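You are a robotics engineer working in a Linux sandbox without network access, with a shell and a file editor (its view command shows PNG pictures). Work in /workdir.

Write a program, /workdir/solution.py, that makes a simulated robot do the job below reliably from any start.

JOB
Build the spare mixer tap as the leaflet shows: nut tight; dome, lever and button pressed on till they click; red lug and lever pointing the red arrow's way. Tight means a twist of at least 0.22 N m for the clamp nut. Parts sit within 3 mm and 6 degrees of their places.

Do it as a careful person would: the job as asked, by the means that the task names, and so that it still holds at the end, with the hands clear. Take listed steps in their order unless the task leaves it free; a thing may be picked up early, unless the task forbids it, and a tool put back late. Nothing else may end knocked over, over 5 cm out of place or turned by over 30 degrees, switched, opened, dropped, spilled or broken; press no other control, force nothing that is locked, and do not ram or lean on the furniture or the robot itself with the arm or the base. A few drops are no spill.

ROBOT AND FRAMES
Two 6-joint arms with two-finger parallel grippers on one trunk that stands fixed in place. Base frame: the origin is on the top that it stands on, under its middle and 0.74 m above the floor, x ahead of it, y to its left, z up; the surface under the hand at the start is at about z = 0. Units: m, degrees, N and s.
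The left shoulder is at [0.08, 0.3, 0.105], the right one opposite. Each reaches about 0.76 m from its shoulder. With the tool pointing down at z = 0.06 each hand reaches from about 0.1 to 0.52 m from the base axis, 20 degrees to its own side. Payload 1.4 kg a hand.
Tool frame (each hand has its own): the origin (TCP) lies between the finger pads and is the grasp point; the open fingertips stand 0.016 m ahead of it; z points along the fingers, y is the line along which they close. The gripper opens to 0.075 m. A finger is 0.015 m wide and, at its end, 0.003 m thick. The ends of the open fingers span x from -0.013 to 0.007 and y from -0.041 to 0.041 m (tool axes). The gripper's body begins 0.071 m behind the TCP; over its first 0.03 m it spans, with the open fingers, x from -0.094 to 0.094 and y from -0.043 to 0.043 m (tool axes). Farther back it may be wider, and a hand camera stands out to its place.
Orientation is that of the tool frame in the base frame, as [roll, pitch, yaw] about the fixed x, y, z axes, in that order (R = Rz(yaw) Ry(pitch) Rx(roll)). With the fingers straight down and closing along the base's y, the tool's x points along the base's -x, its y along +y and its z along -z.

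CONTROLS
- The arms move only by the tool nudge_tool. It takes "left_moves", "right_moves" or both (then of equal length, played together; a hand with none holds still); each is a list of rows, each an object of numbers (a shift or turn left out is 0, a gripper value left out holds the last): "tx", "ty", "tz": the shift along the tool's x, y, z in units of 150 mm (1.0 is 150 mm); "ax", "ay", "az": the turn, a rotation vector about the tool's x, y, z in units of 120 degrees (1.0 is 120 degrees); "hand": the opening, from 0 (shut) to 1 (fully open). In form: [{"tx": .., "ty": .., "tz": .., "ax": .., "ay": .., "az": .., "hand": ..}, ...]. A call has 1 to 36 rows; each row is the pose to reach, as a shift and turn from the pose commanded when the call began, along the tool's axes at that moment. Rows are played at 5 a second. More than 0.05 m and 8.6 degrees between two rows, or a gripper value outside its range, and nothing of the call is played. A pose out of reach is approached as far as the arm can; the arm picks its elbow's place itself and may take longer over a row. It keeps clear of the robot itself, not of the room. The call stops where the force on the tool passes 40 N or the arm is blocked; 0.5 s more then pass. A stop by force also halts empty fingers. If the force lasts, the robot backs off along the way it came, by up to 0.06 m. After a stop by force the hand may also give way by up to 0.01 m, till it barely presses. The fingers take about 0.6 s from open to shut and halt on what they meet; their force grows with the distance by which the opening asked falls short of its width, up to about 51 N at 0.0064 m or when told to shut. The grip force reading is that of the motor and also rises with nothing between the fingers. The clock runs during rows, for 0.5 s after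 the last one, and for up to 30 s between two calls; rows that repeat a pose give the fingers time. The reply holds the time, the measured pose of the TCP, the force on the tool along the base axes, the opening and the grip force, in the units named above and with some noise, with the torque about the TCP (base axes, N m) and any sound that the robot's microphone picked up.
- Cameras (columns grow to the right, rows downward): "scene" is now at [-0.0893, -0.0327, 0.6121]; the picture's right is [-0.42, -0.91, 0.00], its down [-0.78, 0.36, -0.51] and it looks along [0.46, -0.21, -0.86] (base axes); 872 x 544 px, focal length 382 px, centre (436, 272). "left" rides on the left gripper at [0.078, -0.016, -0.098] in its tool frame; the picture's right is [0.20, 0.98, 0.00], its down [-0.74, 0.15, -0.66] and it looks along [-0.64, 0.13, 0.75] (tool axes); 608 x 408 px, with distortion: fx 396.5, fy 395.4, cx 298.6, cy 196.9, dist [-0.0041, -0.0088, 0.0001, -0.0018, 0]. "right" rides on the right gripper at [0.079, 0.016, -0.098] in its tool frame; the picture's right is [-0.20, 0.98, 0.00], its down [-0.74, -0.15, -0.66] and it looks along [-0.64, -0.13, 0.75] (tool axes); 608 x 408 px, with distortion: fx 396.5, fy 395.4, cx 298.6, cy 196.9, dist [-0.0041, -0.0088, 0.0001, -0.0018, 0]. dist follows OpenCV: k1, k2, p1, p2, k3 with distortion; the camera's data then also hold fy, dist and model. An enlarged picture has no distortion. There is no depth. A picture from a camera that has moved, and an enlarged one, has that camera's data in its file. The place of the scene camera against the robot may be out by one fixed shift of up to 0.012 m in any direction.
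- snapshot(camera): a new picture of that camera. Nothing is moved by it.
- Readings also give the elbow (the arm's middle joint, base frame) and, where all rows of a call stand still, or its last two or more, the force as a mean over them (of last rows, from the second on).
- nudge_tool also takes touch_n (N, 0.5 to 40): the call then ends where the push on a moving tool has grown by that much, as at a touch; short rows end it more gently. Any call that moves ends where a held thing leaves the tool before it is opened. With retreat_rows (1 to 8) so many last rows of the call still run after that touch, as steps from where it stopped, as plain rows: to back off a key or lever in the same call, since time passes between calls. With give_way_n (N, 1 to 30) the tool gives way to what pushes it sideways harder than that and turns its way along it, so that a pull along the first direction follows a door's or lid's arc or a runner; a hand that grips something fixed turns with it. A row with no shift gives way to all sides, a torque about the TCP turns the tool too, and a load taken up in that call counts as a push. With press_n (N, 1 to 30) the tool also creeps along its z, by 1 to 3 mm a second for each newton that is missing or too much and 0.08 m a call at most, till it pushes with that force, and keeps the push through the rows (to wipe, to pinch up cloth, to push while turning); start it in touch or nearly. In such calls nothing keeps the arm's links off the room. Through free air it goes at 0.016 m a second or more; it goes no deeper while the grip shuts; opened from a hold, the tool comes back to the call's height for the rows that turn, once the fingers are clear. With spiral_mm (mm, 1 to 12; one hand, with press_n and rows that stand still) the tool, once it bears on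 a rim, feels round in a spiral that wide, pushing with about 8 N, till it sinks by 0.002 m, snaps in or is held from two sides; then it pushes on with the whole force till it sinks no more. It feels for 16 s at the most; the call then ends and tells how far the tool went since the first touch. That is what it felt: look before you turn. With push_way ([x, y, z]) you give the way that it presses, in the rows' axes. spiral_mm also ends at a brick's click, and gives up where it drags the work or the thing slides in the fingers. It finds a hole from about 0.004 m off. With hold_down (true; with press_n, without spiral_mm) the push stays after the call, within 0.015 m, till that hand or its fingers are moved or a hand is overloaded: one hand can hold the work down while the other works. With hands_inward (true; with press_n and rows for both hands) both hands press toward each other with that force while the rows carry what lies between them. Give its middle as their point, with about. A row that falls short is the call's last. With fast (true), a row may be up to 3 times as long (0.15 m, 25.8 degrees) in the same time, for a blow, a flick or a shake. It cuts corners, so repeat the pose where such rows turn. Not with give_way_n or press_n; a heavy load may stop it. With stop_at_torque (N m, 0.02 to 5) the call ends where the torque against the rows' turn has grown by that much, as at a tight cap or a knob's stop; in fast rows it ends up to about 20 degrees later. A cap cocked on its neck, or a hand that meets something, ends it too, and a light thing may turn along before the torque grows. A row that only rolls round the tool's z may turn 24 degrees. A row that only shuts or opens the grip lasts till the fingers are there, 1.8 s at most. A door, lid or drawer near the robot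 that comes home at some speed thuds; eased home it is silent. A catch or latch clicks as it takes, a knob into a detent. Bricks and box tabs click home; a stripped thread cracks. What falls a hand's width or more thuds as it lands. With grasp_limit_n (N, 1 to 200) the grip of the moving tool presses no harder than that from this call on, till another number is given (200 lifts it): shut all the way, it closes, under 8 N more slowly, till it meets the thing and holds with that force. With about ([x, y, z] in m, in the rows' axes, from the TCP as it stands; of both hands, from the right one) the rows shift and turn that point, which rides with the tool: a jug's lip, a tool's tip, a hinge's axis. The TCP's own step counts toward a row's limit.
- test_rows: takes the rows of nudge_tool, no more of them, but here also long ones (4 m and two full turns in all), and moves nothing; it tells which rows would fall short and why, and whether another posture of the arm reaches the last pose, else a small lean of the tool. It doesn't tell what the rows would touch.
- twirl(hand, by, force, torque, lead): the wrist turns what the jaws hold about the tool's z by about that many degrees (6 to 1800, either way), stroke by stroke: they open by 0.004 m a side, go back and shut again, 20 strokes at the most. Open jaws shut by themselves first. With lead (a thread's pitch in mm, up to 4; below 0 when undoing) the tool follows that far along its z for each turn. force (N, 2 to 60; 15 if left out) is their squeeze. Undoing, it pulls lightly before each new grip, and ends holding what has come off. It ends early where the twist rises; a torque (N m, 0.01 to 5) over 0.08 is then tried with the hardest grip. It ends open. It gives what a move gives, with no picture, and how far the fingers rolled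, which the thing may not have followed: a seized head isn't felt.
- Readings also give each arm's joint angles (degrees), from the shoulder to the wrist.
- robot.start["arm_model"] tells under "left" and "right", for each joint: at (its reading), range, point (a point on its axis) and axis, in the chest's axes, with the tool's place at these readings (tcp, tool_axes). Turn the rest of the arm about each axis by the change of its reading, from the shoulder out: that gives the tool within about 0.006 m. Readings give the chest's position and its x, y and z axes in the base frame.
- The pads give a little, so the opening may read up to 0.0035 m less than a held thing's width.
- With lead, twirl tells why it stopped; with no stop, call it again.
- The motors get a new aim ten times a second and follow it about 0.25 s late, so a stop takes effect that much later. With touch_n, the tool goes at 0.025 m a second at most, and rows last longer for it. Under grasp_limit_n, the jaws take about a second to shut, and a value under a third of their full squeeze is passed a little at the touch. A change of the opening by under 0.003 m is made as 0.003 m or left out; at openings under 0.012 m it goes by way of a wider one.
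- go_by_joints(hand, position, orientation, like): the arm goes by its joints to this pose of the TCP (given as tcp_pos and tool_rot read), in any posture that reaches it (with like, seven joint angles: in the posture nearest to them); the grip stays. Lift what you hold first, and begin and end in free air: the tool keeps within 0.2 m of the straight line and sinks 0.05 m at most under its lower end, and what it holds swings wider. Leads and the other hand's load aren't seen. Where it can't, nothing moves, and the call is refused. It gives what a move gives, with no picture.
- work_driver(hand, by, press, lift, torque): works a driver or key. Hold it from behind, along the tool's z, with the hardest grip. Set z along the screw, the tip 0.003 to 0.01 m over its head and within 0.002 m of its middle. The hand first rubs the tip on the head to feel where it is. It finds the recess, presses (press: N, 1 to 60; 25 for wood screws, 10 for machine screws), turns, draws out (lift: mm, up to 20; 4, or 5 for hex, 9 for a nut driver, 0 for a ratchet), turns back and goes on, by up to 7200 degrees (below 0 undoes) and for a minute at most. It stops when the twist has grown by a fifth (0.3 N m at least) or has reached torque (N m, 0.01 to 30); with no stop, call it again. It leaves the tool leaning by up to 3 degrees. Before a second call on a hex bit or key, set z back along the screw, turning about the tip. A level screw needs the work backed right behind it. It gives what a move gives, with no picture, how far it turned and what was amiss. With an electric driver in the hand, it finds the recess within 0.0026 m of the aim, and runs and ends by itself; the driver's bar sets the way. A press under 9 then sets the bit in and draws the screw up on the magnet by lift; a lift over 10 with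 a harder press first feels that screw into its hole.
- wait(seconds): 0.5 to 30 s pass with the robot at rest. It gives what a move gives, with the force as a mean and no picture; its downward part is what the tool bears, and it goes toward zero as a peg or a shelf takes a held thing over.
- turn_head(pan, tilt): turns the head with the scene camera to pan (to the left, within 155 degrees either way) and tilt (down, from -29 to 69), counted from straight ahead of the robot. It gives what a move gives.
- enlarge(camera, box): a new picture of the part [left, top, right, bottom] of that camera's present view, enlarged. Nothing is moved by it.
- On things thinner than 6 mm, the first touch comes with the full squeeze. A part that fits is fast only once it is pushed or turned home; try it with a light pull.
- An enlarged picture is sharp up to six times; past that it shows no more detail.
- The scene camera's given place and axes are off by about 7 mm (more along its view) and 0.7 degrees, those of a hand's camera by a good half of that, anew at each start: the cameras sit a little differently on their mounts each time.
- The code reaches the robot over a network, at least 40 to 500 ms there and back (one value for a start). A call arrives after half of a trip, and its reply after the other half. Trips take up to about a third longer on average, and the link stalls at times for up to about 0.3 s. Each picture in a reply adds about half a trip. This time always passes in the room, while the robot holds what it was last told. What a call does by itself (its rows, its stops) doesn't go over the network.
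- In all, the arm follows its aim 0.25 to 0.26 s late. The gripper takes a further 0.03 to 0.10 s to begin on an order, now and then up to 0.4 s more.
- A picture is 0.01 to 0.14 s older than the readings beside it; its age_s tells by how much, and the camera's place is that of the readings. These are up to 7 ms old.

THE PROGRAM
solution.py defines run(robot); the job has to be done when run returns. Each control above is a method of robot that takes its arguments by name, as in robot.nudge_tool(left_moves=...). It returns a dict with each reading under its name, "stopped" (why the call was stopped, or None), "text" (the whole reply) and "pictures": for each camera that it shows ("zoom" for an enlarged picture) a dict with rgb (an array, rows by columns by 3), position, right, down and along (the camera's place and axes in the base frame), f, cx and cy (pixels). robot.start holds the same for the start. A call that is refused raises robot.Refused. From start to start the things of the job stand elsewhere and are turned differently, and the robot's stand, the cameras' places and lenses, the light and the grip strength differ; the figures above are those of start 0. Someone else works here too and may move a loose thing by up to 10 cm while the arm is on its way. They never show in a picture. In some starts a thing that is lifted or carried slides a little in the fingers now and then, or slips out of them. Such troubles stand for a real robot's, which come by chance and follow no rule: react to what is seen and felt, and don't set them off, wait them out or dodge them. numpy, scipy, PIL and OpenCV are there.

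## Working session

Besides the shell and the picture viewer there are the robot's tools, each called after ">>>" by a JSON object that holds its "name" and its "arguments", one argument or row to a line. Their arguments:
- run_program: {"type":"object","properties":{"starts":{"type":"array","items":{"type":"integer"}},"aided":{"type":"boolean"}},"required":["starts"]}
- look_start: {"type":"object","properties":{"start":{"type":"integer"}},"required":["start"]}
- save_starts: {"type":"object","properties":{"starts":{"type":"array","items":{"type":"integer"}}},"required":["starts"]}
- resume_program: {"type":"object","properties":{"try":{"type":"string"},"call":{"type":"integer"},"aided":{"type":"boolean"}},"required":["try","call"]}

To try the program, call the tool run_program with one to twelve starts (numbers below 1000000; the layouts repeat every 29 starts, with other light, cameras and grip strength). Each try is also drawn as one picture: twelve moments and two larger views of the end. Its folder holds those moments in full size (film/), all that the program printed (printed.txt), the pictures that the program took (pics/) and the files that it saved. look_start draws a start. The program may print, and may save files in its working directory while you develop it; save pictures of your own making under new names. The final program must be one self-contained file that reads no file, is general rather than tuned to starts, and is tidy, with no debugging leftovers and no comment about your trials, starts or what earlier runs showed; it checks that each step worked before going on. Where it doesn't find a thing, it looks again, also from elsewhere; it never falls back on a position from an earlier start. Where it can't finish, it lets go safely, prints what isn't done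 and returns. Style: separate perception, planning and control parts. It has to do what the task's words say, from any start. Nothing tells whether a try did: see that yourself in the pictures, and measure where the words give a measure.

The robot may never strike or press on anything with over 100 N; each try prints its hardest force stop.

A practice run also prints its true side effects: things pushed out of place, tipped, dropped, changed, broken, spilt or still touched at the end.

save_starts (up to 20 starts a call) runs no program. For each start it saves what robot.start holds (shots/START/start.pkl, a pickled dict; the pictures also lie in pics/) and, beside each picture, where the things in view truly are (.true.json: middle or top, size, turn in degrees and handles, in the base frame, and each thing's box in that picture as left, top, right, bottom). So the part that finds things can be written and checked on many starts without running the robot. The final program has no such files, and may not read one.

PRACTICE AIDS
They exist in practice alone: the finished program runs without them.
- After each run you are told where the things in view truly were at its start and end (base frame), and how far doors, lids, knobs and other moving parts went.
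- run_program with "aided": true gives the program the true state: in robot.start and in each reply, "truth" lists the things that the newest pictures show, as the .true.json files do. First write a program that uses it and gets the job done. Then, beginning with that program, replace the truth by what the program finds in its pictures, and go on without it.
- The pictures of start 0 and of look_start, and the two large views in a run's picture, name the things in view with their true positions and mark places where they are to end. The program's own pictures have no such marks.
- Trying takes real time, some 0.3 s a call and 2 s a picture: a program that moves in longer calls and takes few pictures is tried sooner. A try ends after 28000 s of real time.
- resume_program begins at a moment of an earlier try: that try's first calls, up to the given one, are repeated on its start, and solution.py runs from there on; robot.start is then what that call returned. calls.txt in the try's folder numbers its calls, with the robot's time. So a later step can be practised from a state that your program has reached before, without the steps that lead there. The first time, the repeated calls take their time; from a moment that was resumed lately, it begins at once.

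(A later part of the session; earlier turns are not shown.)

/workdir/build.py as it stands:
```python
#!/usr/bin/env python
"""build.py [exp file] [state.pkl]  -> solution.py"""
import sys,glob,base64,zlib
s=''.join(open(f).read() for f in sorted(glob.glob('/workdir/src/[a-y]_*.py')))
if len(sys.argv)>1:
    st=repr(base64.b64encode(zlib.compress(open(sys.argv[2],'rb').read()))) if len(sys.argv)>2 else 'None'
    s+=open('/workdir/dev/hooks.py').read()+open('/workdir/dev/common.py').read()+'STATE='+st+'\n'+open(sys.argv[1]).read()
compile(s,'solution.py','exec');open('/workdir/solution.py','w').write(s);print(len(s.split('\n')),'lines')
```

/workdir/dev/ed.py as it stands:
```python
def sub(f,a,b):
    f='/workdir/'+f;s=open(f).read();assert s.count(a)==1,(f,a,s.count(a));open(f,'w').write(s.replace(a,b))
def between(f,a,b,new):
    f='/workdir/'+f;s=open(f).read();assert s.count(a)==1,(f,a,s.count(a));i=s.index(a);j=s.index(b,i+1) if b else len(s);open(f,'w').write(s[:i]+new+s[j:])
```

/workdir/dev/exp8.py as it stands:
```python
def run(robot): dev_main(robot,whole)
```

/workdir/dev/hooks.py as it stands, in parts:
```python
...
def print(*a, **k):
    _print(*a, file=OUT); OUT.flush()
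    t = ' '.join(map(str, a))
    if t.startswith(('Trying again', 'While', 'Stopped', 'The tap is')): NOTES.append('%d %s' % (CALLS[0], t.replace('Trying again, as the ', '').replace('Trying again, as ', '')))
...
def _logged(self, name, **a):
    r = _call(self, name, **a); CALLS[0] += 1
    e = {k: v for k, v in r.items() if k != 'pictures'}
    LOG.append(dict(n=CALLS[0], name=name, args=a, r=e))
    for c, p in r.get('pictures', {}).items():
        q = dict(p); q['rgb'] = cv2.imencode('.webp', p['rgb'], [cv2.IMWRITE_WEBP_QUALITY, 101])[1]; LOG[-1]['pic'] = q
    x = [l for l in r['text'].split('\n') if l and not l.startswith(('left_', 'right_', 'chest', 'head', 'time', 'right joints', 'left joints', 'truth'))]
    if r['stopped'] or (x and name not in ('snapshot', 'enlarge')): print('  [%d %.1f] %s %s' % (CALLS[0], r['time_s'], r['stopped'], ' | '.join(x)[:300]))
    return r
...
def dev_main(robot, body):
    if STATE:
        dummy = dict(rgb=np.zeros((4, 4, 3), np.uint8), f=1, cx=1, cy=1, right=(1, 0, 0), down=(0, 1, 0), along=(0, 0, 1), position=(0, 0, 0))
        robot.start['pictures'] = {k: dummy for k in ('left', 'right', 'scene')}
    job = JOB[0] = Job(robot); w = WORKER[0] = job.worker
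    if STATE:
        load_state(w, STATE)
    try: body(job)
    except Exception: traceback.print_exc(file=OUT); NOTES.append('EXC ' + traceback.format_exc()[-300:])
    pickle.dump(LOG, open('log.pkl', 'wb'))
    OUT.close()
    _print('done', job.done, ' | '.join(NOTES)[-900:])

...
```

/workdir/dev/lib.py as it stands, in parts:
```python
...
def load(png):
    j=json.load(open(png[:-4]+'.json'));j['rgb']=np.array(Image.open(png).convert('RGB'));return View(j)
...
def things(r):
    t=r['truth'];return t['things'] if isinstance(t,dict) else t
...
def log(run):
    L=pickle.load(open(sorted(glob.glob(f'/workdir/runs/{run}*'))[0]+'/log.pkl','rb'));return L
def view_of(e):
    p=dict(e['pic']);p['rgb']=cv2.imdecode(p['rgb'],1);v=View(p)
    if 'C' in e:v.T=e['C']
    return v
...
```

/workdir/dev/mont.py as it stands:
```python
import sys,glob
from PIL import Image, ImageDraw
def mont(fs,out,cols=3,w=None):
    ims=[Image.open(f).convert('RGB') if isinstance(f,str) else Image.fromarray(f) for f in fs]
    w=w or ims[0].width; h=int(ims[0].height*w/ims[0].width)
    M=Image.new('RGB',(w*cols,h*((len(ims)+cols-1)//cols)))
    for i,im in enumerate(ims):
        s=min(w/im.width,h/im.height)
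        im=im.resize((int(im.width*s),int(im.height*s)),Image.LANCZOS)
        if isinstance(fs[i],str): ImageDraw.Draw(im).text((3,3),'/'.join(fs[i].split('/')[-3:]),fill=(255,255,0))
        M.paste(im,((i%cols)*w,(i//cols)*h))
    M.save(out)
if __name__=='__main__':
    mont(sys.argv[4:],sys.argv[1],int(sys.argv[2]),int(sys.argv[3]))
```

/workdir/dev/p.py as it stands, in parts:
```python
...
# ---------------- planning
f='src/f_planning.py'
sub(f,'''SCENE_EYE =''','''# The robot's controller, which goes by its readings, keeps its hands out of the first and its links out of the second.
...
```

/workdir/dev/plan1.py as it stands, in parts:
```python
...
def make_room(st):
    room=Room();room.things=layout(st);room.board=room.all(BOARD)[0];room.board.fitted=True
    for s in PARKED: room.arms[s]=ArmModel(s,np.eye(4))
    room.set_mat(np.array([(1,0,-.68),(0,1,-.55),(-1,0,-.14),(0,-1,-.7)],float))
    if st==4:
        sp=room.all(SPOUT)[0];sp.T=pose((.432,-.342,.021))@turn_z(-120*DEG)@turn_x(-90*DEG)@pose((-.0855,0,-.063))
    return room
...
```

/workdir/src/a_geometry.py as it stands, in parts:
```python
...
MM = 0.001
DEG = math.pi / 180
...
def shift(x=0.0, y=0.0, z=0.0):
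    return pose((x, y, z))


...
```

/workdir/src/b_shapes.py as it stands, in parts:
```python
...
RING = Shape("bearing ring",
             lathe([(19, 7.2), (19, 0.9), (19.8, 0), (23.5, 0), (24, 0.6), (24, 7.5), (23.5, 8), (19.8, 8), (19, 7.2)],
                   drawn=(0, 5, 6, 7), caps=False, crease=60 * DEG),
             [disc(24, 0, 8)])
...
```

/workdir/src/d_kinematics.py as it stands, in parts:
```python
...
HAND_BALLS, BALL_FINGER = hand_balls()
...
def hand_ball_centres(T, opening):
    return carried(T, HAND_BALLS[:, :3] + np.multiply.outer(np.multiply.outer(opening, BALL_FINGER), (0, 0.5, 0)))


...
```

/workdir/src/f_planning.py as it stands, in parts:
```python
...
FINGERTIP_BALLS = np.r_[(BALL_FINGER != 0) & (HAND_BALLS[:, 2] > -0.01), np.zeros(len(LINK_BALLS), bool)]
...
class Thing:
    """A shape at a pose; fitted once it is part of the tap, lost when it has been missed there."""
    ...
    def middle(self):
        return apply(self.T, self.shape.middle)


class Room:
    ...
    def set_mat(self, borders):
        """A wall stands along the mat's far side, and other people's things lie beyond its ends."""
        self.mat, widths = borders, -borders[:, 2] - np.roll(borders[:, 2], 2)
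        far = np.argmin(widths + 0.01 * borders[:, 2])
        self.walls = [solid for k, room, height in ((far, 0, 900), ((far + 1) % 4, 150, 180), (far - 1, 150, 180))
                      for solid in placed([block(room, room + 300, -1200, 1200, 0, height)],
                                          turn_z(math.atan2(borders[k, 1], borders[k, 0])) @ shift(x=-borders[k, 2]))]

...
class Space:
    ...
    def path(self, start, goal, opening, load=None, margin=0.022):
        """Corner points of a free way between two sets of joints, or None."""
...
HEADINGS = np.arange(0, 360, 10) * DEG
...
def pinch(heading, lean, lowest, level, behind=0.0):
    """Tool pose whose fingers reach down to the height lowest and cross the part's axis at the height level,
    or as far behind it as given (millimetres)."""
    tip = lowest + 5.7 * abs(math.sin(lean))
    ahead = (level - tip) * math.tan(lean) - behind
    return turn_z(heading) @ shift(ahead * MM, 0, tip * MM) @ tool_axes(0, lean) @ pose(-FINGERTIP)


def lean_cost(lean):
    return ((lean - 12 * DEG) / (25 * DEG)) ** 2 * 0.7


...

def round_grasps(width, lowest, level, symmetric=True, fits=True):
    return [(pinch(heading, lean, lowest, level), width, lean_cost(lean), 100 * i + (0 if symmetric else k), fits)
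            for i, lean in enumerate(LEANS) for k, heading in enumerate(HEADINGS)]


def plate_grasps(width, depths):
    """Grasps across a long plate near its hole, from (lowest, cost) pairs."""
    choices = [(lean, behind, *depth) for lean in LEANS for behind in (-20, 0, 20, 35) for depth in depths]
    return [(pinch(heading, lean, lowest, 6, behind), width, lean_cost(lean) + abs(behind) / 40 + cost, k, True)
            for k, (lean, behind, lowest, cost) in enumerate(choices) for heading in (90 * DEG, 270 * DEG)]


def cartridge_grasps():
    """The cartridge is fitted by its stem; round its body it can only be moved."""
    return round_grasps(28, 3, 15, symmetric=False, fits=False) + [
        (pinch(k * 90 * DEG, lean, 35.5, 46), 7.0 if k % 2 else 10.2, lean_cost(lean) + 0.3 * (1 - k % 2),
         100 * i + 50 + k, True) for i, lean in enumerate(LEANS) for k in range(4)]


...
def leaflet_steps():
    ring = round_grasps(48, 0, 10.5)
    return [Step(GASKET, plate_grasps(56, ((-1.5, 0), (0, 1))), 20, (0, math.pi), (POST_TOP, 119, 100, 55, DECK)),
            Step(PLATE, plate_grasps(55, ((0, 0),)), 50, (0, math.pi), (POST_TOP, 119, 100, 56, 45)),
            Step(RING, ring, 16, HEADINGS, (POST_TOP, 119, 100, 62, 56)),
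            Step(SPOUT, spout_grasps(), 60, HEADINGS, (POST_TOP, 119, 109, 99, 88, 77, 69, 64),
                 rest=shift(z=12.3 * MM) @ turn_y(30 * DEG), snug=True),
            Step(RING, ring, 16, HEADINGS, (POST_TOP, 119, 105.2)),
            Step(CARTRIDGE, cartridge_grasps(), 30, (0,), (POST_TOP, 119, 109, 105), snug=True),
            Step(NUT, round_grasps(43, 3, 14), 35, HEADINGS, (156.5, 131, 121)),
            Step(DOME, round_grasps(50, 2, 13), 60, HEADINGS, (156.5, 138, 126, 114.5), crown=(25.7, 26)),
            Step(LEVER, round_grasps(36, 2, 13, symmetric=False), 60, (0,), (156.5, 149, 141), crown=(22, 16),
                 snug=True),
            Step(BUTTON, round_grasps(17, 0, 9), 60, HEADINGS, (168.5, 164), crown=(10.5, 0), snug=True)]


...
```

```bash
cd /workdir; python - <<'E'
import sys;sys.path.insert(0,'dev')
from ed import *
f='src/f_planning.py'
between(f,"def round_grasps","def plate_grasps",'''def round_grasps(width, depths, level, symmetric=True, fits=True):
    """Grasps from all sides that reach down to the first depth, or to the second at least where a far leaning hand
    would touch the mat."""
    rows = []
    for i, lean in enumerate(np.arange(-40, 56, 5) * DEG):
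        heights = hand_ball_centres(pinch(0, lean, depths[0], level), 0.05)[:, 2] - HAND_BALLS[:, 3]
        rise = max(0.0, 3 - heights[~FINGERTIP_BALLS[:len(heights)]].min() / MM)
        if depths[0] + rise <= depths[1]:
            rows += [(pinch(heading, lean, depths[0] + rise, max(level, depths[0] + rise + 5)), width,
                      lean_cost(lean) + 0.3 * rise, 100 * i + (0 if symmetric else k), fits)
                     for k, heading in enumerate(HEADINGS)]
    return rows


''')
sub(f,"round_grasps(28, 3, 15,","round_grasps(28, (3, 20), 15,")
sub(f,"round_grasps(48, 0, 10.5)","round_grasps(48, (0, 2.5), 10.5)")
sub(f,"round_grasps(43, 3, 14)","round_grasps(43, (3, 11), 14)")
sub(f,"round_grasps(50, 2, 13)","round_grasps(50, (2, 10), 13)")
sub(f,"round_grasps(36, 2, 13,","round_grasps(36, (2, 12), 13,")
sub(f,"round_grasps(17, 0, 9)","round_grasps(17, (0, 2.5), 9)")
sub('dev/plan1.py',"room.set_mat(np.array([(1,0,-.68),(0,1,-.55),(-1,0,-.14),(0,-1,-.7)],float))","""x,y,d=max(pickle.load(open('/workdir/dev/mats.pkl','rb'))[st],key=lambda b:b[0]+.1*-b[1]);ts=[np.array([-y,x])@t.middle()[:2] for t in room.things];c=(max(ts)+min(ts))/2
    room.set_mat(np.array([(x,y,d),(-y,x,-c-.6),(-x,-y,-d-.81),(y,-x,c-.6)],float))
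    if st==0:room.things.append(Thing(RING,shift(.134,-.377)))""")
E
cd dev; python - <<'E'
from lib import *
for s in leaflet_steps():
    T=s.grasps.T;l=np.round(np.degrees(np.arcsin(-T[:,2,0])));print(s.shape.name,len(T),sorted(set(l.astype(int)))[::19],l.min(),l.max())
for lean in np.arange(-40,56,5)*DEG:
    h=hand_ball_centres(pinch(0,lean,0,10),.05)[:,2]-HAND_BALLS[:,3];print(round(lean/DEG),round(h[~FINGERTIP_BALLS[:67]].min()*1e3,1),end='; ')
E
(python plan1.py $(seq 0 14) > /tmp/p1a.txt 2>&1 &) ; python plan1.py $(seq 15 28) > /tmp/p1b.txt 2>&1; sleep 20; cat /tmp/p1a.txt /tmp/p1b.txt | grep "NONE\|NOSW\|NOARC\|^22 \|^0 \|^11 \|Error" | cut -c1-260
```

```text
gasket 254 [np.int64(-30)] -30.0 45.0
deck plate 126 [np.int64(-30)] -30.0 45.0
bearing ring 612 [np.int64(-35)] -35.0 45.0
spout 297 [np.int64(-40), np.int64(11), np.int64(56)] -40.0 70.0
bearing ring 612 [np.int64(-35)] -35.0 45.0
cartridge 638 [np.int64(-40), np.int64(55)] -40.0 55.0
clamp nut 684 [np.int64(-40)] -40.0 50.0
dome 648 [np.int64(-35)] -35.0 50.0
lever 316 [np.int64(-40)] -40.0 50.0
button 612 [np.int64(-35)] -35.0 45.0
-40 -7.6; -35 2.1; -30 11.6; -25 15.6; -20 18.7; -15 21.6; -10 24.3; -5 26.8; 0 29.0; 5 29.2; 10 29.2; 15 29.0; 20 28.4; 25 27.7; 30 26.6; 35 25.4; 40 22.9; 45 10.2; 50 -2.7; 55 -15.8; 0 gask:L35/1.3 deck:R25/1.1 bear:R20/1.1 spou:R10/1.0[-130 r-30] bear:R-35/4.4 cart:R40/3.7>R25/0.6 clam:R15/0.0(50,130) dome:R15/0.1 leve:R20/0.3 butt:R20/2.5 7s
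11 gask:L25/1.1 deck:L10/1.9 bear:R25/1.1 spou:R30/0.2[0] bear:R15/0.3 cart:R45/4.0>L20/0.1 clam:L-15/2.9(130,120) dome:R15/0.1 leve:R25/2.5 butt:R20/0.5 2s
22 gask:L5/4.9>L30/1.4 deck:L25/0.8 bear:R25/1.2 spou:R6/4.1>L10/0.3[40 l0] bear:R15/0.3 cart:R20/0.6 clam:R-40/7.0(130,110) dome:R20/0.2 leve:R20/0.2 butt:L25/0.5 9s
```

```bash
cd /workdir; for s in 1 3; do grep -h "TRI\|BIAS\|feel\|draw_tight\|snap\|click" runs/018_start$s/out.txt | cut -c1-150; echo; done; grep "ontap" -A1 runs/018_start3/out.txt | grep -v "^--" | cut -c1-130 | head -40
```

```text
   BIAS gasket felt [-0.5   0.48  2.88  0.24  0.12 -0.25]
   BIAS deck plate felt [-0.27  0.44  1.31  0.28  0.17 -0.11]
   BIAS bearing ring felt [-1.1   0.83  0.25  0.32  0.17  0.11]
[136 241s] TRI spout [0.77 0.75] 374 [ 2.31 -2.95  2.79  0.47  0.13 -0.19] depth 4.36 of 666
[141 246s] TRI spout [0.79 0.71] 375 [ 1.26 -1.64  1.55  0.26  0.01 -0.17] depth 2.58 of 660
[146 252s] TRI spout [0.78 0.7 ] 364 [ 1.66 -2.18  1.99  0.44  0.15 -0.17] depth 3.05 of 661
   BIAS spout felt [-2.66  1.5  -2.11  0.19  0.17  0.1 ]
   BIAS bearing ring felt [-1.4  -1.51 -0.08 -0.41  0.12  0.17]
[338 1032s] TRI cartridge [0.69 0.56] 352 [-0.32 -0.14 -1.55 -0.16  2.16 -0.39] depth -2.66 of 154
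[341 1035s] TRI cartridge [0.61 0.6 ] 349 [ 0.24 -0.06 -0.59  0.19  2.47 -0.51] depth -2.17 of 154
   BIAS cartridge felt [ 0.17  0.27 -0.56  0.25 -0.05 -0.08]
   BIAS clamp nut felt [-0.69 -0.4   0.7  -0.01 -0.08  0.08]
   [416 1212s] draw_tight True miss [-0.22  0.19 -0.02 -0.39 -0.16  3.32] F [0.5 0.7 2.1] M [-0.24  0.38  0.37] op 43.2 56.1
   BIAS dome felt [-1.4  -0.28  1.57 -0.13  0.14  0.33]
  [449 1273.0] None heard: snap
[469 1320s] TRI lever [0.6  0.24] 268 [ 1.01 -0.61 -1.45  1.36  0.06 -0.22] depth -1.88 of 138
   BIAS lever felt [ 0.67 -0.04  0.69 -0.14  0.06  0.05]
  [477 1334.2] None heard: snap
[497 1373s] TRI button [0.74 0.4 ] 191 [ 0.58 -0.18 -0.94  0.29  0.19  0.02] depth -1.15 of 134
[502 1378s] TRI button [0.79 0.41] 202 [-0.3   0.1   0.48 -0.12 -0.16  0.16] depth 0.60 of 133
[507 1383s] TRI button [0.77 0.39] 190 [-0.28  0.1   0.45 -0.07 -0.04  0.14] depth 0.55 of 134
   BIAS button felt [-0.49  0.45  1.88 -0.16 -0.05  0.  ]
  [513 1393.7] None heard: snap

   BIAS gasket felt [ 0.02  0.56  1.25  0.36  0.25 -0.1 ]
   BIAS deck plate felt [-1.38 -0.93 -0.37  0.03  0.27 -0.06]
   BIAS bearing ring felt [-1.07  1.03  0.55  0.04  0.3   0.19]
   [163 246s] feel True off [-0.71 -3.53 13.39 -0.83 -0.11 -0.29] miss [-1.04 -1.52 -5.93 -1.29  1.32 -0.3 ] F [ 1.   0.4 -1.8] M [0.02 0.13 0.09] op 
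   BIAS spout felt [-4.6   2.28  2.13 -0.05  0.32  0.06]
   BIAS bearing ring felt [-0.48 -1.59  1.08 -0.22  0.33  0.15]
[225 355s] TRI cartridge [0.7  0.49] 322 [ 0.52 -0.35 -3.33 -0.35  1.23 -0.72] depth -4.00 of 166
[230 359s] TRI cartridge [0.65 0.59] 332 [-0.25 -0.08 -1.69  0.06  2.   -0.46] depth -2.63 of 165
   BIAS cartridge felt [ 0.58 -0.52 -0.05  0.04 -0.39  0.24]
   BIAS clamp nut felt [-0.13 -1.72  0.25 -0.38  0.12  0.02]
   [319 545s] draw_tight True miss [-0.42 -1.28 -0.37 -0.55  0.36  3.47] F [-0.8 -0.4 -0.1] M [-0.08 -0.16  0.38] op 42.6 47.3
   BIAS dome felt [-1.06 -0.33  1.   -0.07  0.25 -0.33]
  [348 589.1] None heard: snap
[388 656s] TRI lever [0.65 0.51] 385 [-0.44  0.22  0.59 -0.27  0.39 -0.16] depth 0.68 of 145
[391 658s] TRI lever [0.51 0.68] 388 [ 2.05 -0.54 -2.54 -0.3   0.61  0.55] depth -3.36 of 146
[396 662s] TRI lever [0.55 0.69] 398 [ 1.05 -0.55 -1.34  1.33 -0.02 -0.87] depth -1.80 of 145
[399 665s] TRI lever [0.57 0.62] 385 [ 0.83 -0.3  -1.16  0.08  0.22  0.04] depth -1.49 of 144
   BIAS lever felt [-0.23 -0.66  1.52 -0.26  0.12 -0.07]
  [407 677.8] None heard: snap
[429 716s] TRI button [0.84 0.75] 232 [-0.4   0.13  0.76 -0.57  0.47  0.08] depth 0.82 of 144
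[432 718s] TRI button [0.79 0.77] 227 [-0.14  0.05  0.46 -0.29  1.08 -0.19] depth 0.34 of 144
   BIAS button felt [ 0.41 -0.11  0.41 -0.02 -0.31 -0.2 ]
  [437 726.0] None heard: snap

[79 117s] ontap gasket 0.91 338 [ -0.02  -0.33  41.12  -0.19   0.09 179.86]
   truth deck gasket [0.314, 0.136, 0.043] -83.0 0 [0.041, 0.045]
[102 152s] ontap deck plate 0.93 335 [ -0.2    0.23  45.99  -4.34  -0.89 179.8 ]
   truth deck plate [0.315, 0.135, 0.051] -82.0 0 [0.045, 0.056]
[132 196s] ontap bearing ring 0.77 150 [  0.06   0.13  56.02   0.17   1.12 170.24]
   truth bearing ring [0.315, 0.135, 0.06] -164.0 0 [0.056, 0.064]
[172 261s] ontap spout 0.84 234 [  0.17   0.2   64.81   0.42   1.17 -62.03]
   truth swivel spout [0.265, 0.207, 0.125] -145.0 2 [0.058, 0.191]
[173 261s] ontap spout 0.82 228 [ -0.01   0.1   64.44   0.43   1.02 -61.89]
   truth swivel spout [0.265, 0.207, 0.125] -145.0 2 [0.058, 0.191]
[187 289s] ontap spout 0.89 219 [-0.03  0.16 64.55 -0.12  1.37 -1.73]
   truth swivel spout [0.229, 0.127, 0.125] -84.0 2 [0.059, 0.191]
[209 325s] ontap bearing ring 0.68 169 [  0.17  -0.05 104.36   0.64  -0.78 160.21]
   truth bearing ring [0.315, 0.135, 0.06] -151.0 1 [0.056, 0.065]
[243 381s] ontap cartridge 0.80 204 [ -0.13   0.37 104.46  -0.09  -0.16   0.58]
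   truth tap cartridge [0.313, 0.135, 0.131] -83.0 0 [0.105, 0.157]
[268 418s] ontap clamp nut 0.77 270 [  0.49   0.26 122.71   1.12   0.14 170.16]
   truth clamp nut [0.315, 0.135, 0.13] -162.0 0 [0.121, 0.139]
[324 553s] ontap clamp nut 0.73 227 [  0.53   0.12 118.12   0.86   0.41 170.16]
   truth clamp nut [0.315, 0.135, 0.126] -177.0 0 [0.117, 0.135]
[354 598s] ontap dome 0.69 224 [   0.25    0.61  115.28   -1.53    0.55 -160.51]
   truth dome cover [0.315, 0.135, 0.127] 112.0 0 [0.115, 0.14]
[414 691s] ontap lever 0.82 303 [ -0.28   0.46 141.03  -0.15  -0.52   0.14]
   truth steel lever [0.29, 0.132, 0.159] -83.0 0 [0.142, 0.176]
[444 739s] ontap button 0.93 235 [  -0.17    0.55  164.07    0.07   -0.31 -140.62]
   truth lever button [0.314, 0.135, 0.169] -98.0 0 [0.164, 0.175]
[445 739s] ontap spout 0.84 168 [ 0.19  0.01 64.87  0.05  1.56 -2.43]
   truth swivel spout [0.229, 0.128, 0.125] -85.0 2 [0.059, 0.191]
[460 764s] ontap spout 0.83 169 [-0.07  0.07 64.    0.08  1.21  0.38]
   truth swivel spout [0.229, 0.124, 0.125] -82.0 2 [0.059, 0.191]
```

```bash
cd /workdir; ls runs/018_start3/pics | head -12; ls runs/018_start3/pics | wc -l; head -8 runs/018_start3/calls.txt; du -sh runs/018_start3 runs; df -h /workdir | tail -1; cd dev; python - <<'E'
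from lib import *
L=log('018_start3');P=[e for e in L if 'pic' in e];print(len(P),[e['n'] for e in P][:10]);v=view_of(P[5]);t0=time.time();cv2.imencode('.webp',v.rgb,[cv2.IMWRITE_WEBP_QUALITY,101]);print(time.time()-t0)
t0=time.time();b=cv2.imencode('.png',v.rgb)[1];print(time.time()-t0,len(b),len(P[5]['pic']['rgb']))
E
```

```text
000_left.json
000_left.png
000_right.json
000_right.png
000_scene.json
000_scene.png
005_scene.json
005_scene.png
006_zoom.json
006_zoom.png
007_scene.json
007_scene.png
202
1 4.4 s nudge_tool
2 8.6 s nudge_tool
3 9.9 s turn_head
4 10.0 s snapshot
5 10.6 s enlarge
6 11.2 s snapshot
7 11.6 s enlarge
8 12.1 s snapshot
82M	runs/018_start3
2.0G	runs
/dev/vda        252G  4.1G   78G   6% /
98 [4, 5, 6, 7, 8, 9, 10, 11, 12, 13]
0.23315215110778809
0.016522645950317383 697245 450598
```

```bash
cd /workdir; python - <<'E'
import sys;sys.path.insert(0,'dev')
from ed import *
f='dev/hooks.py'
sub(f,"cv2.imencode('.webp', p['rgb'], [cv2.IMWRITE_WEBP_QUALITY, 101])[1]","cv2.imencode('.png', p['rgb'])[1]")
sub(f,"    return r\nRig.call = _logged","    if r['time_s'] > LIMIT: raise RuntimeError('dev time limit')\n    return r\nLIMIT = 1200\nRig.call = _logged")
sub(f,"traceback.format_exc()[-300:]","traceback.format_exc()[-120:]")
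sub(f,"' | '.join(NOTES)[-900:]","' | '.join(NOTES)[:500]")
E
python build.py dev/exp8.py
```

```text
2918 lines
```

>>> {"name": "run_program", "arguments": {
  "starts": [29,51,33,35,37,39,40,41,45,42,55,48],
  "aided": true
}}

```text
start 29: the program ran to its end; ended at 11 s after 4 calls; force stops 0; side effects: none; picture: runs/019_start29/film.png
truly, at the start (base frame, m): mixer tap body middle [0.318, -0.182, 0.064], turned -88.0 degrees; deck gasket middle [0.238, 0.066, 0.016], turned -3.0 degrees; deck plate middle [0.242, 0.158, 0.02], turned -3.0 degrees; swivel spout middle [0.42, -0.645, 0.023], turned 26.0 degrees; bearing ring middle [0.244, -0.691, 0.004], turned -87.0 degrees; tap cartridge middle [0.639, -0.425, 0.026], turned -30.0 degrees; clamp nut middle [0.324, -0.392, 0.009], turned 35.0 degrees; dome cover middle [0.253, -0.532, 0.013], turned -77.0 degrees; steel lever middle [0.117, -0.549, 0.017], turned -99.0 degrees; lever button middle [0.159, -0.207, 0.005], turned -44.0 degrees; spout stand middle [0.453, -0.495, 0.029], turned -90.0 degrees; leaflet middle [0.539, -0.115, 0.133], turned -94.0 degrees; plate rest middle [0.24, 0.112, 0.007], turned -93.0 degrees
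truly, at the end (base frame, m): mixer tap body middle [0.318, -0.182, 0.064], turned -88.0 degrees; deck gasket middle [0.238, 0.066, 0.016], turned -3.0 degrees; deck plate middle [0.242, 0.158, 0.02], turned -3.0 degrees; bearing ring middle [0.134, -0.377, 0.004], turned -10.0 degrees; swivel spout middle [0.42, -0.645, 0.023], turned 26.0 degrees; bearing ring middle [0.244, -0.691, 0.004], turned -87.0 degrees; tap cartridge middle [0.639, -0.425, 0.026], turned -30.0 degrees; clamp nut middle [0.324, -0.392, 0.009], turned 35.0 degrees; dome cover middle [0.253, -0.532, 0.013], turned -77.0 degrees; steel lever middle [0.117, -0.549, 0.017], turned -99.0 degrees; lever button middle [0.159, -0.207, 0.005], turned -44.0 degrees
done 0 EXC 2761, in _logged
    if r['time_s'] > LIMIT: raise RuntimeError('dev time limit')
       ~^^^^^^^^^^
KeyError: 'time_s'

start 51: the program ran to its end; ended at 10 s after 4 calls; force stops 0; side effects: none; picture: runs/019_start51/film.png
truly, at the start (base frame, m): mixer tap body middle [0.282, 0.014, 0.064], turned -38.0 degrees; deck gasket middle [0.269, 0.286, 0.016], turned -12.0 degrees; deck plate middle [0.288, 0.376, 0.02], turned -12.0 degrees; bearing ring middle [0.337, -0.217, 0.004], turned -140.0 degrees; swivel spout middle [0.475, -0.234, 0.024], turned -81.0 degrees; bearing ring middle [0.34, -0.451, 0.004], turned 64.0 degrees; tap cartridge middle [0.332, -0.31, 0.026], turned 3.0 degrees; clamp nut middle [0.15, -0.306, 0.009], turned 100.0 degrees; dome cover middle [0.534, -0.32, 0.013], turned -142.0 degrees; steel lever middle [0.218, -0.431, 0.017], turned 166.0 degrees; lever button middle [0.177, -0.22, 0.005], turned -152.0 degrees; plate rest middle [0.278, 0.331, 0.007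], turned -102.0 degrees; leaflet middle [0.591, 0.148, 0.133], turned -88.0 degrees; spout stand middle [0.445, -0.284, 0.029], turned -89.0 degrees
truly, at the end (base frame, m): mixer tap body middle [0.282, 0.014, 0.064], turned -38.0 degrees; deck gasket middle [0.269, 0.286, 0.016], turned -12.0 degrees; deck plate middle [0.288, 0.376, 0.02], turned -12.0 degrees; bearing ring middle [0.337, -0.217, 0.004], turned -140.0 degrees; swivel spout middle [0.475, -0.234, 0.024], turned -81.0 degrees; bearing ring middle [0.34, -0.451, 0.004], turned 64.0 degrees; tap cartridge middle [0.332, -0.31, 0.026], turned 3.0 degrees; clamp nut middle [0.15, -0.306, 0.009], turned 100.0 degrees; dome cover middle [0.534, -0.32, 0.013], turned -142.0 degrees; steel lever middle [0.218, -0.431, 0.017], turned 166.0 degrees; lever button middle [0.177, -0.22, 0.005], turned -152.0 degrees
done 0 EXC 2761, in _logged
    if r['time_s'] > LIMIT: raise RuntimeError('dev time limit')
       ~^^^^^^^^^^
KeyError: 'time_s'

start 33: the program ran to its end; ended at 11 s after 4 calls; force stops 0; side effects: none; picture: runs/019_start33/film.png
truly, at the start (base frame, m): mixer tap body middle [0.31, 0.16, 0.064], turned -90.0 degrees; deck gasket middle [0.334, 0.416, 0.016], turned 4.0 degrees; deck plate middle [0.328, 0.508, 0.02], turned 4.0 degrees; bearing ring middle [0.559, -0.167, 0.004], turned -162.0 degrees; swivel spout middle [0.432, -0.342, 0.021], turned 14.0 degrees; bearing ring middle [0.127, 0.059, 0.004], turned -69.0 degrees; tap cartridge middle [0.163, 0.155, 0.026], turned -81.0 degrees; clamp nut middle [0.6, -0.045, 0.009], turned -143.0 degrees; dome cover middle [0.454, 0.035, 0.013], turned 0.0 degrees; steel lever middle [0.168,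 -0.124, 0.017], turned 177.0 degrees; lever button middle [0.354, -0.101, 0.005], turned 177.0 degrees; spout stand middle [0.433, -0.199, 0.029], turned -98.0 degrees; plate rest middle [0.331, 0.462, 0.007], turned -86.0 degrees; leaflet middle [0.604, 0.22, 0.133], turned -90.0 degrees
truly, at the end (base frame, m): mixer tap body middle [0.31, 0.16, 0.064], turned -90.0 degrees; deck gasket middle [0.334, 0.416, 0.016], turned 4.0 degrees; deck plate middle [0.328, 0.508, 0.02], turned 4.0 degrees; bearing ring middle [0.559, -0.167, 0.004], turned -162.0 degrees; swivel spout middle [0.432, -0.342, 0.021], turned 14.0 degrees; bearing ring middle [0.127, 0.059, 0.004], turned -69.0 degrees; tap cartridge middle [0.163, 0.155, 0.026], turned -81.0 degrees; clamp nut middle [0.6, -0.045, 0.009], turned -143.0 degrees; dome cover middle [0.454, 0.035, 0.013], turned 0.0 degrees; steel lever middle [0.168, -0.124, 0.017], turned 177.0 degrees; lever button middle [0.354, -0.101, 0.005], turned 177.0 degrees
done 0 EXC 2761, in _logged
    if r['time_s'] > LIMIT: raise RuntimeError('dev time limit')
       ~^^^^^^^^^^
KeyError: 'time_s'

start 35: the program ran to its end; ended at 11 s after 4 calls; force stops 0; side effects: none; picture: runs/019_start35/film.png
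truly, at the start (base frame, m): mixer tap body middle [0.321, -0.16, 0.064], turned 88.0 degrees; deck gasket middle [0.34, 0.098, 0.016], turned 4.0 degrees; deck plate middle [0.335, 0.189, 0.02], turned 4.0 degrees; bearing ring middle [0.165, -0.342, 0.004], turned 61.0 degrees; swivel spout middle [0.484, -0.604, 0.029], turned 66.0 degrees; bearing ring middle [0.575, -0.434, 0.004], turned -80.0 degrees; tap cartridge middle [0.168, -0.141, 0.026], turned 106.0 degrees; clamp nut middle [0.46, -0.31, 0.009], turned 59.0 degrees; dome cover middle [0.094, -0.512, 0.013], turned -161.0 degrees; steel lever middle [0.25, -0.561, 0.017], turned -150.0 degrees; lever button middle [0.268, -0.432, 0.005], turned 179.0 degrees; plate rest middle [0.337, 0.143, 0.007], turned -86.0 degrees; spout stand middle [0.453, -0.495, 0.029], turned -90.0 degrees
truly, at the end (base frame, m): mixer tap body middle [0.321, -0.16, 0.064], turned 88.0 degrees; deck gasket middle [0.34, 0.098, 0.016], turned 4.0 degrees; deck plate middle [0.335, 0.189, 0.02], turned 4.0 degrees; bearing ring middle [0.165, -0.342, 0.004], turned 61.0 degrees; swivel spout middle [0.484, -0.604, 0.029], turned 66.0 degrees; bearing ring middle [0.575, -0.434, 0.004], turned -80.0 degrees; tap cartridge middle [0.168, -0.141, 0.026], turned 106.0 degrees; clamp nut middle [0.46, -0.31, 0.009], turned 59.0 degrees; dome cover middle [0.094, -0.512, 0.013], turned -161.0 degrees; steel lever middle [0.25, -0.561, 0.017], turned -150.0 degrees; lever button middle [0.268, -0.432, 0.005], turned 179.0 degrees
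done 0 EXC 2761, in _logged
    if r['time_s'] > LIMIT: raise RuntimeError('dev time limit')
       ~^^^^^^^^^^
KeyError: 'time_s'

start 37: the program ran to its end; ended at 10 s after 4 calls; force stops 0; side effects: none; picture: runs/019_start37/film.png
truly, at the start (base frame, m): mixer tap body middle [0.269, 0.002, 0.064], turned -90.0 degrees; deck gasket middle [0.254, 0.299, 0.016], turned -4.0 degrees; deck plate middle [0.261, 0.39, 0.02], turned -4.0 degrees; bearing ring middle [0.164, -0.242, 0.004], turned -78.0 degrees; swivel spout middle [0.378, -0.304, 0.077], turned 0.0 degrees; bearing ring middle [0.131, 0.029, 0.004], turned 117.0 degrees; tap cartridge middle [0.214, -0.335, 0.026], turned -75.0 degrees; clamp nut middle [0.4, -0.06, 0.009], turned 10.0 degrees; dome cover middle [0.605, -0.237, 0.013], turned -48.0 degrees; steel lever middle [0.282, -0.337, 0.017], turned -15.0 degrees; lever button middle [0.219, -0.194, 0.005], turned -28.0 degrees; spout stand middle [0.378, -0.298, 0.029], turned -90.0 degrees; plate rest middle [0.257, 0.345, 0.007], turned -94.0 degrees; leaflet middle [0.554, 0.07, 0.133], turned -90.0 degrees
truly, at the end (base frame, m): mixer tap body middle [0.269, 0.002, 0.064], turned -90.0 degrees; deck gasket middle [0.254, 0.299, 0.016], turned -4.0 degrees; deck plate middle [0.261, 0.39, 0.02], turned -4.0 degrees; bearing ring middle [0.164, -0.242, 0.004], turned -78.0 degrees; swivel spout middle [0.378, -0.304, 0.077], turned 0.0 degrees; bearing ring middle [0.131, 0.029, 0.004], turned 117.0 degrees; tap cartridge middle [0.214, -0.335, 0.026], turned -75.0 degrees; clamp nut middle [0.4, -0.06, 0.009], turned 10.0 degrees; dome cover middle [0.605, -0.237, 0.013], turned -48.0 degrees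; steel lever middle [0.282, -0.337, 0.017], turned -15.0 degrees; lever button middle [0.219, -0.194, 0.005], turned -28.0 degrees
done 0 EXC 2761, in _logged
    if r['time_s'] > LIMIT: raise RuntimeError('dev time limit')
       ~^^^^^^^^^^
KeyError: 'time_s'

start 39: the program ran to its end; ended at 10 s after 4 calls; force stops 0; side effects: none; picture: runs/019_start39/film.png
truly, at the start (base frame, m): mixer tap body middle [0.297, 0.086, 0.064], turned -154.0 degrees; deck gasket middle [0.259, 0.386, 0.016], turned 12.0 degrees; deck plate middle [0.241, 0.476, 0.02], turned 12.0 degrees; bearing ring middle [0.333, -0.216, 0.004], turned 105.0 degrees; swivel spout middle [0.348, -0.149, 0.031], turned 72.0 degrees; bearing ring middle [0.175, -0.297, 0.004], turned 69.0 degrees; tap cartridge middle [0.064, -0.154, 0.026], turned -130.0 degrees; clamp nut middle [0.126, -0.136, 0.009], turned -8.0 degrees; dome cover middle [0.312, -0.348, 0.013], turned 57.0 degrees; steel lever middle [0.598, -0.138, 0.017], turned 150.0 degrees; lever button middle [0.345, -0.101, 0.005], turned -145.0 degrees; spout stand middle [0.435, -0.19, 0.029], turned -92.0 degrees; leaflet middle [0.586, 0.217, 0.133], turned -90.0 degrees; plate rest middle [0.25, 0.431, 0.007], turned -78.0 degrees
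truly, at the end (base frame, m): mixer tap body middle [0.297, 0.086, 0.064], turned -154.0 degrees; deck gasket middle [0.259, 0.386, 0.016], turned 12.0 degrees; deck plate middle [0.241, 0.476, 0.02], turned 12.0 degrees; bearing ring middle [0.333, -0.216, 0.004], turned 105.0 degrees; swivel spout middle [0.348, -0.149, 0.031], turned 72.0 degrees; bearing ring middle [0.175, -0.297, 0.004], turned 69.0 degrees; tap cartridge middle [0.064, -0.154, 0.026], turned -130.0 degrees; clamp nut middle [0.126, -0.136, 0.009], turned -8.0 degrees; dome cover middle [0.312, -0.348, 0.013], turned 57.0 degrees; steel lever middle [0.598, -0.138, 0.017], turned 150.0 degrees; lever button middle [0.345, -0.101, 0.005], turned -145.0 degrees
done 0 EXC 2761, in _logged
    if r['time_s'] > LIMIT: raise RuntimeError('dev time limit')
       ~^^^^^^^^^^
KeyError: 'time_s'

start 40: the program ran to its end; ended at 12 s after 4 calls; force stops 0; side effects: none; picture: runs/019_start40/film.png
truly, at the start (base frame, m): mixer tap body middle [0.186, 0.009, 0.064], turned 87.0 degrees; deck gasket middle [0.314, 0.301, 0.016], turned 27.0 degrees; deck plate middle [0.272, 0.383, 0.02], turned 27.0 degrees; bearing ring middle [0.409, -0.116, 0.004], turned 86.0 degrees; swivel spout middle [0.437, -0.305, 0.077], turned -2.0 degrees; bearing ring middle [0.331, -0.422, 0.004], turned -54.0 degrees; tap cartridge middle [0.643, -0.175, 0.026], turned -142.0 degrees; clamp nut middle [0.393, -0.013, 0.009], turned -4.0 degrees; dome cover middle [0.327, -0.326, 0.013], turned -78.0 degrees; steel lever middle [0.219, -0.345, 0.017], turned -59.0 degrees; lever button middle [0.246, -0.233, 0.005], turned -20.0 degrees; spout stand middle [0.437, -0.298, 0.029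], turned -92.0 degrees; plate rest middle [0.293, 0.342, 0.007], turned -63.0 degrees; leaflet middle [0.605, 0.083, 0.133], turned -91.0 degrees
truly, at the end (base frame, m): mixer tap body middle [0.186, 0.009, 0.064], turned 87.0 degrees; deck gasket middle [0.314, 0.301, 0.016], turned 27.0 degrees; deck plate middle [0.272, 0.383, 0.02], turned 27.0 degrees; bearing ring middle [0.409, -0.116, 0.004], turned 86.0 degrees; swivel spout middle [0.437, -0.305, 0.077], turned -2.0 degrees; bearing ring middle [0.331, -0.422, 0.004], turned -54.0 degrees; tap cartridge middle [0.643, -0.175, 0.026], turned -142.0 degrees; clamp nut middle [0.393, -0.013, 0.009], turned -4.0 degrees; dome cover middle [0.327, -0.326, 0.013], turned -78.0 degrees; steel lever middle [0.219, -0.345, 0.017], turned -59.0 degrees; lever button middle [0.246, -0.233, 0.005], turned -20.0 degrees
done 0 EXC 2761, in _logged
    if r['time_s'] > LIMIT: raise RuntimeError('dev time limit')
       ~^^^^^^^^^^
KeyError: 'time_s'

start 41: the program ran to its end; ended at 10 s after 4 calls; force stops 0; side effects: none; picture: runs/019_start41/film.png
truly, at the start (base frame, m): mixer tap body middle [0.25, -0.042, 0.064], turned -94.0 degrees; deck gasket middle [0.248, 0.207, 0.016], turned 0.0 degrees; deck plate middle [0.248, 0.299, 0.02], turned 0.0 degrees; bearing ring middle [0.172, -0.301, 0.004], turned 51.0 degrees; swivel spout middle [0.41, -0.39, 0.024], turned -89.0 degrees; bearing ring middle [0.036, -0.098, 0.004], turned -6.0 degrees; tap cartridge middle [0.397, -0.033, 0.026], turned 128.0 degrees; clamp nut middle [0.387, -0.157, 0.009], turned -141.0 degrees; steel lever middle [0.188, -0.539, 0.017], turned -68.0 degrees; lever button middle [0.51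, -0.236, 0.005], turned -150.0 degrees; spout stand middle [0.377, -0.38, 0.029], turned -74.0 degrees; plate rest middle [0.248, 0.253, 0.007], turned -90.0 degrees; leaflet middle [0.551, 0.008, 0.133], turned -91.0 degrees
truly, at the end (base frame, m): mixer tap body middle [0.25, -0.042, 0.064], turned -94.0 degrees; deck gasket middle [0.248, 0.207, 0.016], turned 0.0 degrees; deck plate middle [0.248, 0.299, 0.02], turned 0.0 degrees; bearing ring middle [0.172, -0.301, 0.004], turned 51.0 degrees; swivel spout middle [0.41, -0.39, 0.024], turned -89.0 degrees; bearing ring middle [0.036, -0.098, 0.004], turned -6.0 degrees; tap cartridge middle [0.397, -0.033, 0.026], turned 128.0 degrees; clamp nut middle [0.387, -0.157, 0.009], turned -141.0 degrees; dome cover middle [0.165, -0.407, 0.013], turned -74.0 degrees; steel lever middle [0.188, -0.539, 0.017], turned -68.0 degrees; lever button middle [0.51, -0.236, 0.005], turned -150.0 degrees
done 0 EXC 2761, in _logged
    if r['time_s'] > LIMIT: raise RuntimeError('dev time limit')
       ~^^^^^^^^^^
KeyError: 'time_s'

start 45: the program ran to its end; ended at 11 s after 4 calls; force stops 0; side effects: none; picture: runs/019_start45/film.png
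truly, at the start (base frame, m): mixer tap body middle [0.254, 0.195, 0.064], turned -144.0 degrees; deck gasket middle [0.537, 0.3, 0.016], turned -36.0 degrees; deck plate middle [0.59, 0.375, 0.02], turned -36.0 degrees; bearing ring middle [0.134, -0.102, 0.004], turned 83.0 degrees; swivel spout middle [0.461, 0.133, 0.023], turned 133.0 degrees; bearing ring middle [0.305, 0.019, 0.004], turned -64.0 degrees; tap cartridge middle [0.351, -0.21, 0.026], turned 0.0 degrees; clamp nut middle [0.058, 0.093, 0.009], turned 106.0 degrees; dome cover middle [0.235, -0.058, 0.013], turned -163.0 degrees; steel lever middle [-0.021, -0.114, 0.017], turned -136.0 degrees; lever button middle [0.342, -0.298, 0.005], turned -167.0 degrees; spout stand middle [0.253, -0.175, 0.029], turned -135.0 degrees; plate rest middle [0.563, 0.337, 0.007], turned -126.0 degrees; leaflet middle [0.618, -0.024, 0.133], turned -135.0 degrees
truly, at the end (base frame, m): mixer tap body middle [0.254, 0.195, 0.064], turned -144.0 degrees; deck gasket middle [0.537, 0.3, 0.016], turned -36.0 degrees; deck plate middle [0.59, 0.375, 0.02], turned -36.0 degrees; bearing ring middle [0.134, -0.102, 0.004], turned 83.0 degrees; swivel spout middle [0.461, 0.133, 0.023], turned 133.0 degrees; bearing ring middle [0.305, 0.019, 0.004], turned -64.0 degrees; tap cartridge middle [0.351, -0.21, 0.026], turned 0.0 degrees; clamp nut middle [0.058, 0.093, 0.009], turned 106.0 degrees; dome cover middle [0.235, -0.058, 0.013], turned -163.0 degrees; steel lever middle [-0.021, -0.114, 0.017], turned -136.0 degrees; lever button middle [0.342, -0.298, 0.005], turned -167.0 degrees
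done 0 EXC 2761, in _logged
    if r['time_s'] > LIMIT: raise RuntimeError('dev time limit')
       ~^^^^^^^^^^
KeyError: 'time_s'

start 42: the program ran to its end; ended at 11 s after 4 calls; force stops 0; side effects: none; picture: runs/019_start42/film.png
truly, at the start (base frame, m): mixer tap body middle [0.312, 0.227, 0.064], turned -88.0 degrees; deck gasket middle [0.294, 0.481, 0.016], turned -11.0 degrees; deck plate middle [0.311, 0.571, 0.02], turned -11.0 degrees; bearing ring middle [0.44, 0.188, 0.004], turned -11.0 degrees; swivel spout middle [0.528, -0.077, 0.027], turned -108.0 degrees; bearing ring middle [0.181, 0.022, 0.004], turned -149.0 degrees; tap cartridge middle [0.159, -0.185, 0.026], turned -63.0 degrees; clamp nut middle [0.14, 0.133, 0.009], turned -136.0 degrees; dome cover middle [0.307, -0.002, 0.013], turned -86.0 degrees; steel lever middle [0.134, -0.065, 0.017], turned -67.0 degrees; lever button middle [0.616, -0.078, 0.005], turned -101.0 degrees; leaflet middle [0.604, 0.27, 0.133], turned -90.0 degrees; spout stand middle [0.527, -0.106, 0.029], turned -69.0 degrees; plate rest middle [0.303, 0.526, 0.007], turned -101.0 degrees
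truly, at the end (base frame, m): mixer tap body middle [0.312, 0.227, 0.064], turned -88.0 degrees; deck gasket middle [0.294, 0.481, 0.016], turned -11.0 degrees; deck plate middle [0.311, 0.571, 0.02], turned -11.0 degrees; bearing ring middle [0.44, 0.188, 0.004], turned -11.0 degrees; swivel spout middle [0.528, -0.077, 0.027], turned -108.0 degrees; bearing ring middle [0.181, 0.022, 0.004], turned -149.0 degrees; tap cartridge middle [0.159, -0.185, 0.026], turned -63.0 degrees; clamp nut middle [0.14, 0.133, 0.009], turned -136.0 degrees; dome cover middle [0.307, -0.002, 0.013], turned -86.0 degrees; steel lever middle [0.134, -0.065, 0.017], turned -67.0 degrees; lever button middle [0.616, -0.078, 0.005], turned -101.0 degrees
done 0 EXC 2761, in _logged
    if r['time_s'] > LIMIT: raise RuntimeError('dev time limit')
       ~^^^^^^^^^^
KeyError: 'time_s'

start 55: the program ran to its end; ended at 10 s after 4 calls; force stops 0; side effects: none; picture: runs/019_start55/film.png
truly, at the start (base frame, m): mixer tap body middle [0.268, 0.072, 0.064], turned -87.0 degrees; deck gasket middle [0.281, 0.328, 0.016], turned 28.0 degrees; deck plate middle [0.237, 0.409, 0.02], turned 28.0 degrees; bearing ring middle [0.106, -0.003, 0.004], turned 156.0 degrees; swivel spout middle [0.439, -0.302, 0.031], turned -168.0 degrees; bearing ring middle [0.194, -0.211, 0.004], turned 159.0 degrees; tap cartridge middle [0.392, 0.09, 0.026], turned 132.0 degrees; clamp nut middle [0.08, -0.093, 0.009], turned 143.0 degrees; dome cover middle [0.246, -0.368, 0.013], turned 125.0 degrees; steel lever middle [0.14, -0.408, 0.017], turned 88.0 degrees; lever button middle [0.272, -0.274, 0.005], turned -125.0 degrees; spout stand middle [0.42, -0.252, 0.029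], turned -110.0 degrees; plate rest middle [0.259, 0.369, 0.007], turned -62.0 degrees; leaflet middle [0.539, 0.134, 0.133], turned -87.0 degrees
truly, at the end (base frame, m): mixer tap body middle [0.268, 0.072, 0.064], turned -87.0 degrees; deck gasket middle [0.281, 0.328, 0.016], turned 28.0 degrees; deck plate middle [0.237, 0.409, 0.02], turned 28.0 degrees; bearing ring middle [0.106, -0.003, 0.004], turned 156.0 degrees; swivel spout middle [0.439, -0.302, 0.031], turned -168.0 degrees; bearing ring middle [0.194, -0.211, 0.004], turned 159.0 degrees; tap cartridge middle [0.392, 0.09, 0.026], turned 132.0 degrees; clamp nut middle [0.08, -0.093, 0.009], turned 143.0 degrees; dome cover middle [0.246, -0.368, 0.013], turned 125.0 degrees; steel lever middle [0.14, -0.408, 0.017], turned 88.0 degrees; lever button middle [0.272, -0.274, 0.005], turned -125.0 degrees
done 0 EXC 2761, in _logged
    if r['time_s'] > LIMIT: raise RuntimeError('dev time limit')
       ~^^^^^^^^^^
KeyError: 'time_s'

start 48: the program ran to its end; ended at 11 s after 4 calls; force stops 0; side effects: none; picture: runs/019_start48/film.png
truly, at the start (base frame, m): mixer tap body middle [0.344, 0.004, 0.064], turned -72.0 degrees; deck gasket middle [0.269, 0.254, 0.016], turned -5.0 degrees; deck plate middle [0.277, 0.345, 0.02], turned -5.0 degrees; bearing ring middle [0.322, -0.233, 0.004], turned -137.0 degrees; swivel spout middle [0.318, -0.455, 0.023], turned -8.0 degrees; bearing ring middle [0.289, -0.325, 0.004], turned 9.0 degrees; tap cartridge middle [0.235, -0.253, 0.026], turned 125.0 degrees; clamp nut middle [0.17, -0.334, 0.009], turned 145.0 degrees; dome cover middle [0.145, -0.202, 0.013], turned 124.0 degrees; steel lever middle [0.144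, -0.042, 0.017], turned 177.0 degrees; lever button middle [0.175, -0.404, 0.005], turned 65.0 degrees; plate rest middle [0.273, 0.299, 0.007], turned -95.0 degrees; leaflet middle [0.594, 0.059, 0.133], turned -89.0 degrees; flat screen middle [0.305, -0.975, 0.011], turned -90.0 degrees; spout stand middle [0.453, -0.295, 0.029], turned -90.0 degrees
truly, at the end (base frame, m): mixer tap body middle [0.344, 0.004, 0.064], turned -72.0 degrees; deck gasket middle [0.269, 0.254, 0.016], turned -5.0 degrees; deck plate middle [0.277, 0.345, 0.02], turned -5.0 degrees; bearing ring middle [0.322, -0.233, 0.004], turned -137.0 degrees; swivel spout middle [0.318, -0.455, 0.023], turned -8.0 degrees; bearing ring middle [0.289, -0.325, 0.004], turned 9.0 degrees; tap cartridge middle [0.235, -0.253, 0.026], turned 125.0 degrees; clamp nut middle [0.17, -0.334, 0.009], turned 145.0 degrees; dome cover middle [0.145, -0.202, 0.013], turned 124.0 degrees; steel lever middle [0.144, -0.042, 0.017], turned 177.0 degrees; lever button middle [0.175, -0.404, 0.005], turned 65.0 degrees
done 0 EXC 2761, in _logged
    if r['time_s'] > LIMIT: raise RuntimeError('dev time limit')
       ~^^^^^^^^^^
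KeyError: 'time_s'
```

```bash
cd /workdir; sed -i "s/if r\['time_s'\] > LIMIT/if self.readings['time_s'] > LIMIT/" dev/hooks.py; rm -rf runs/019_*; python build.py dev/exp8.py
```

```text
2918 lines
```

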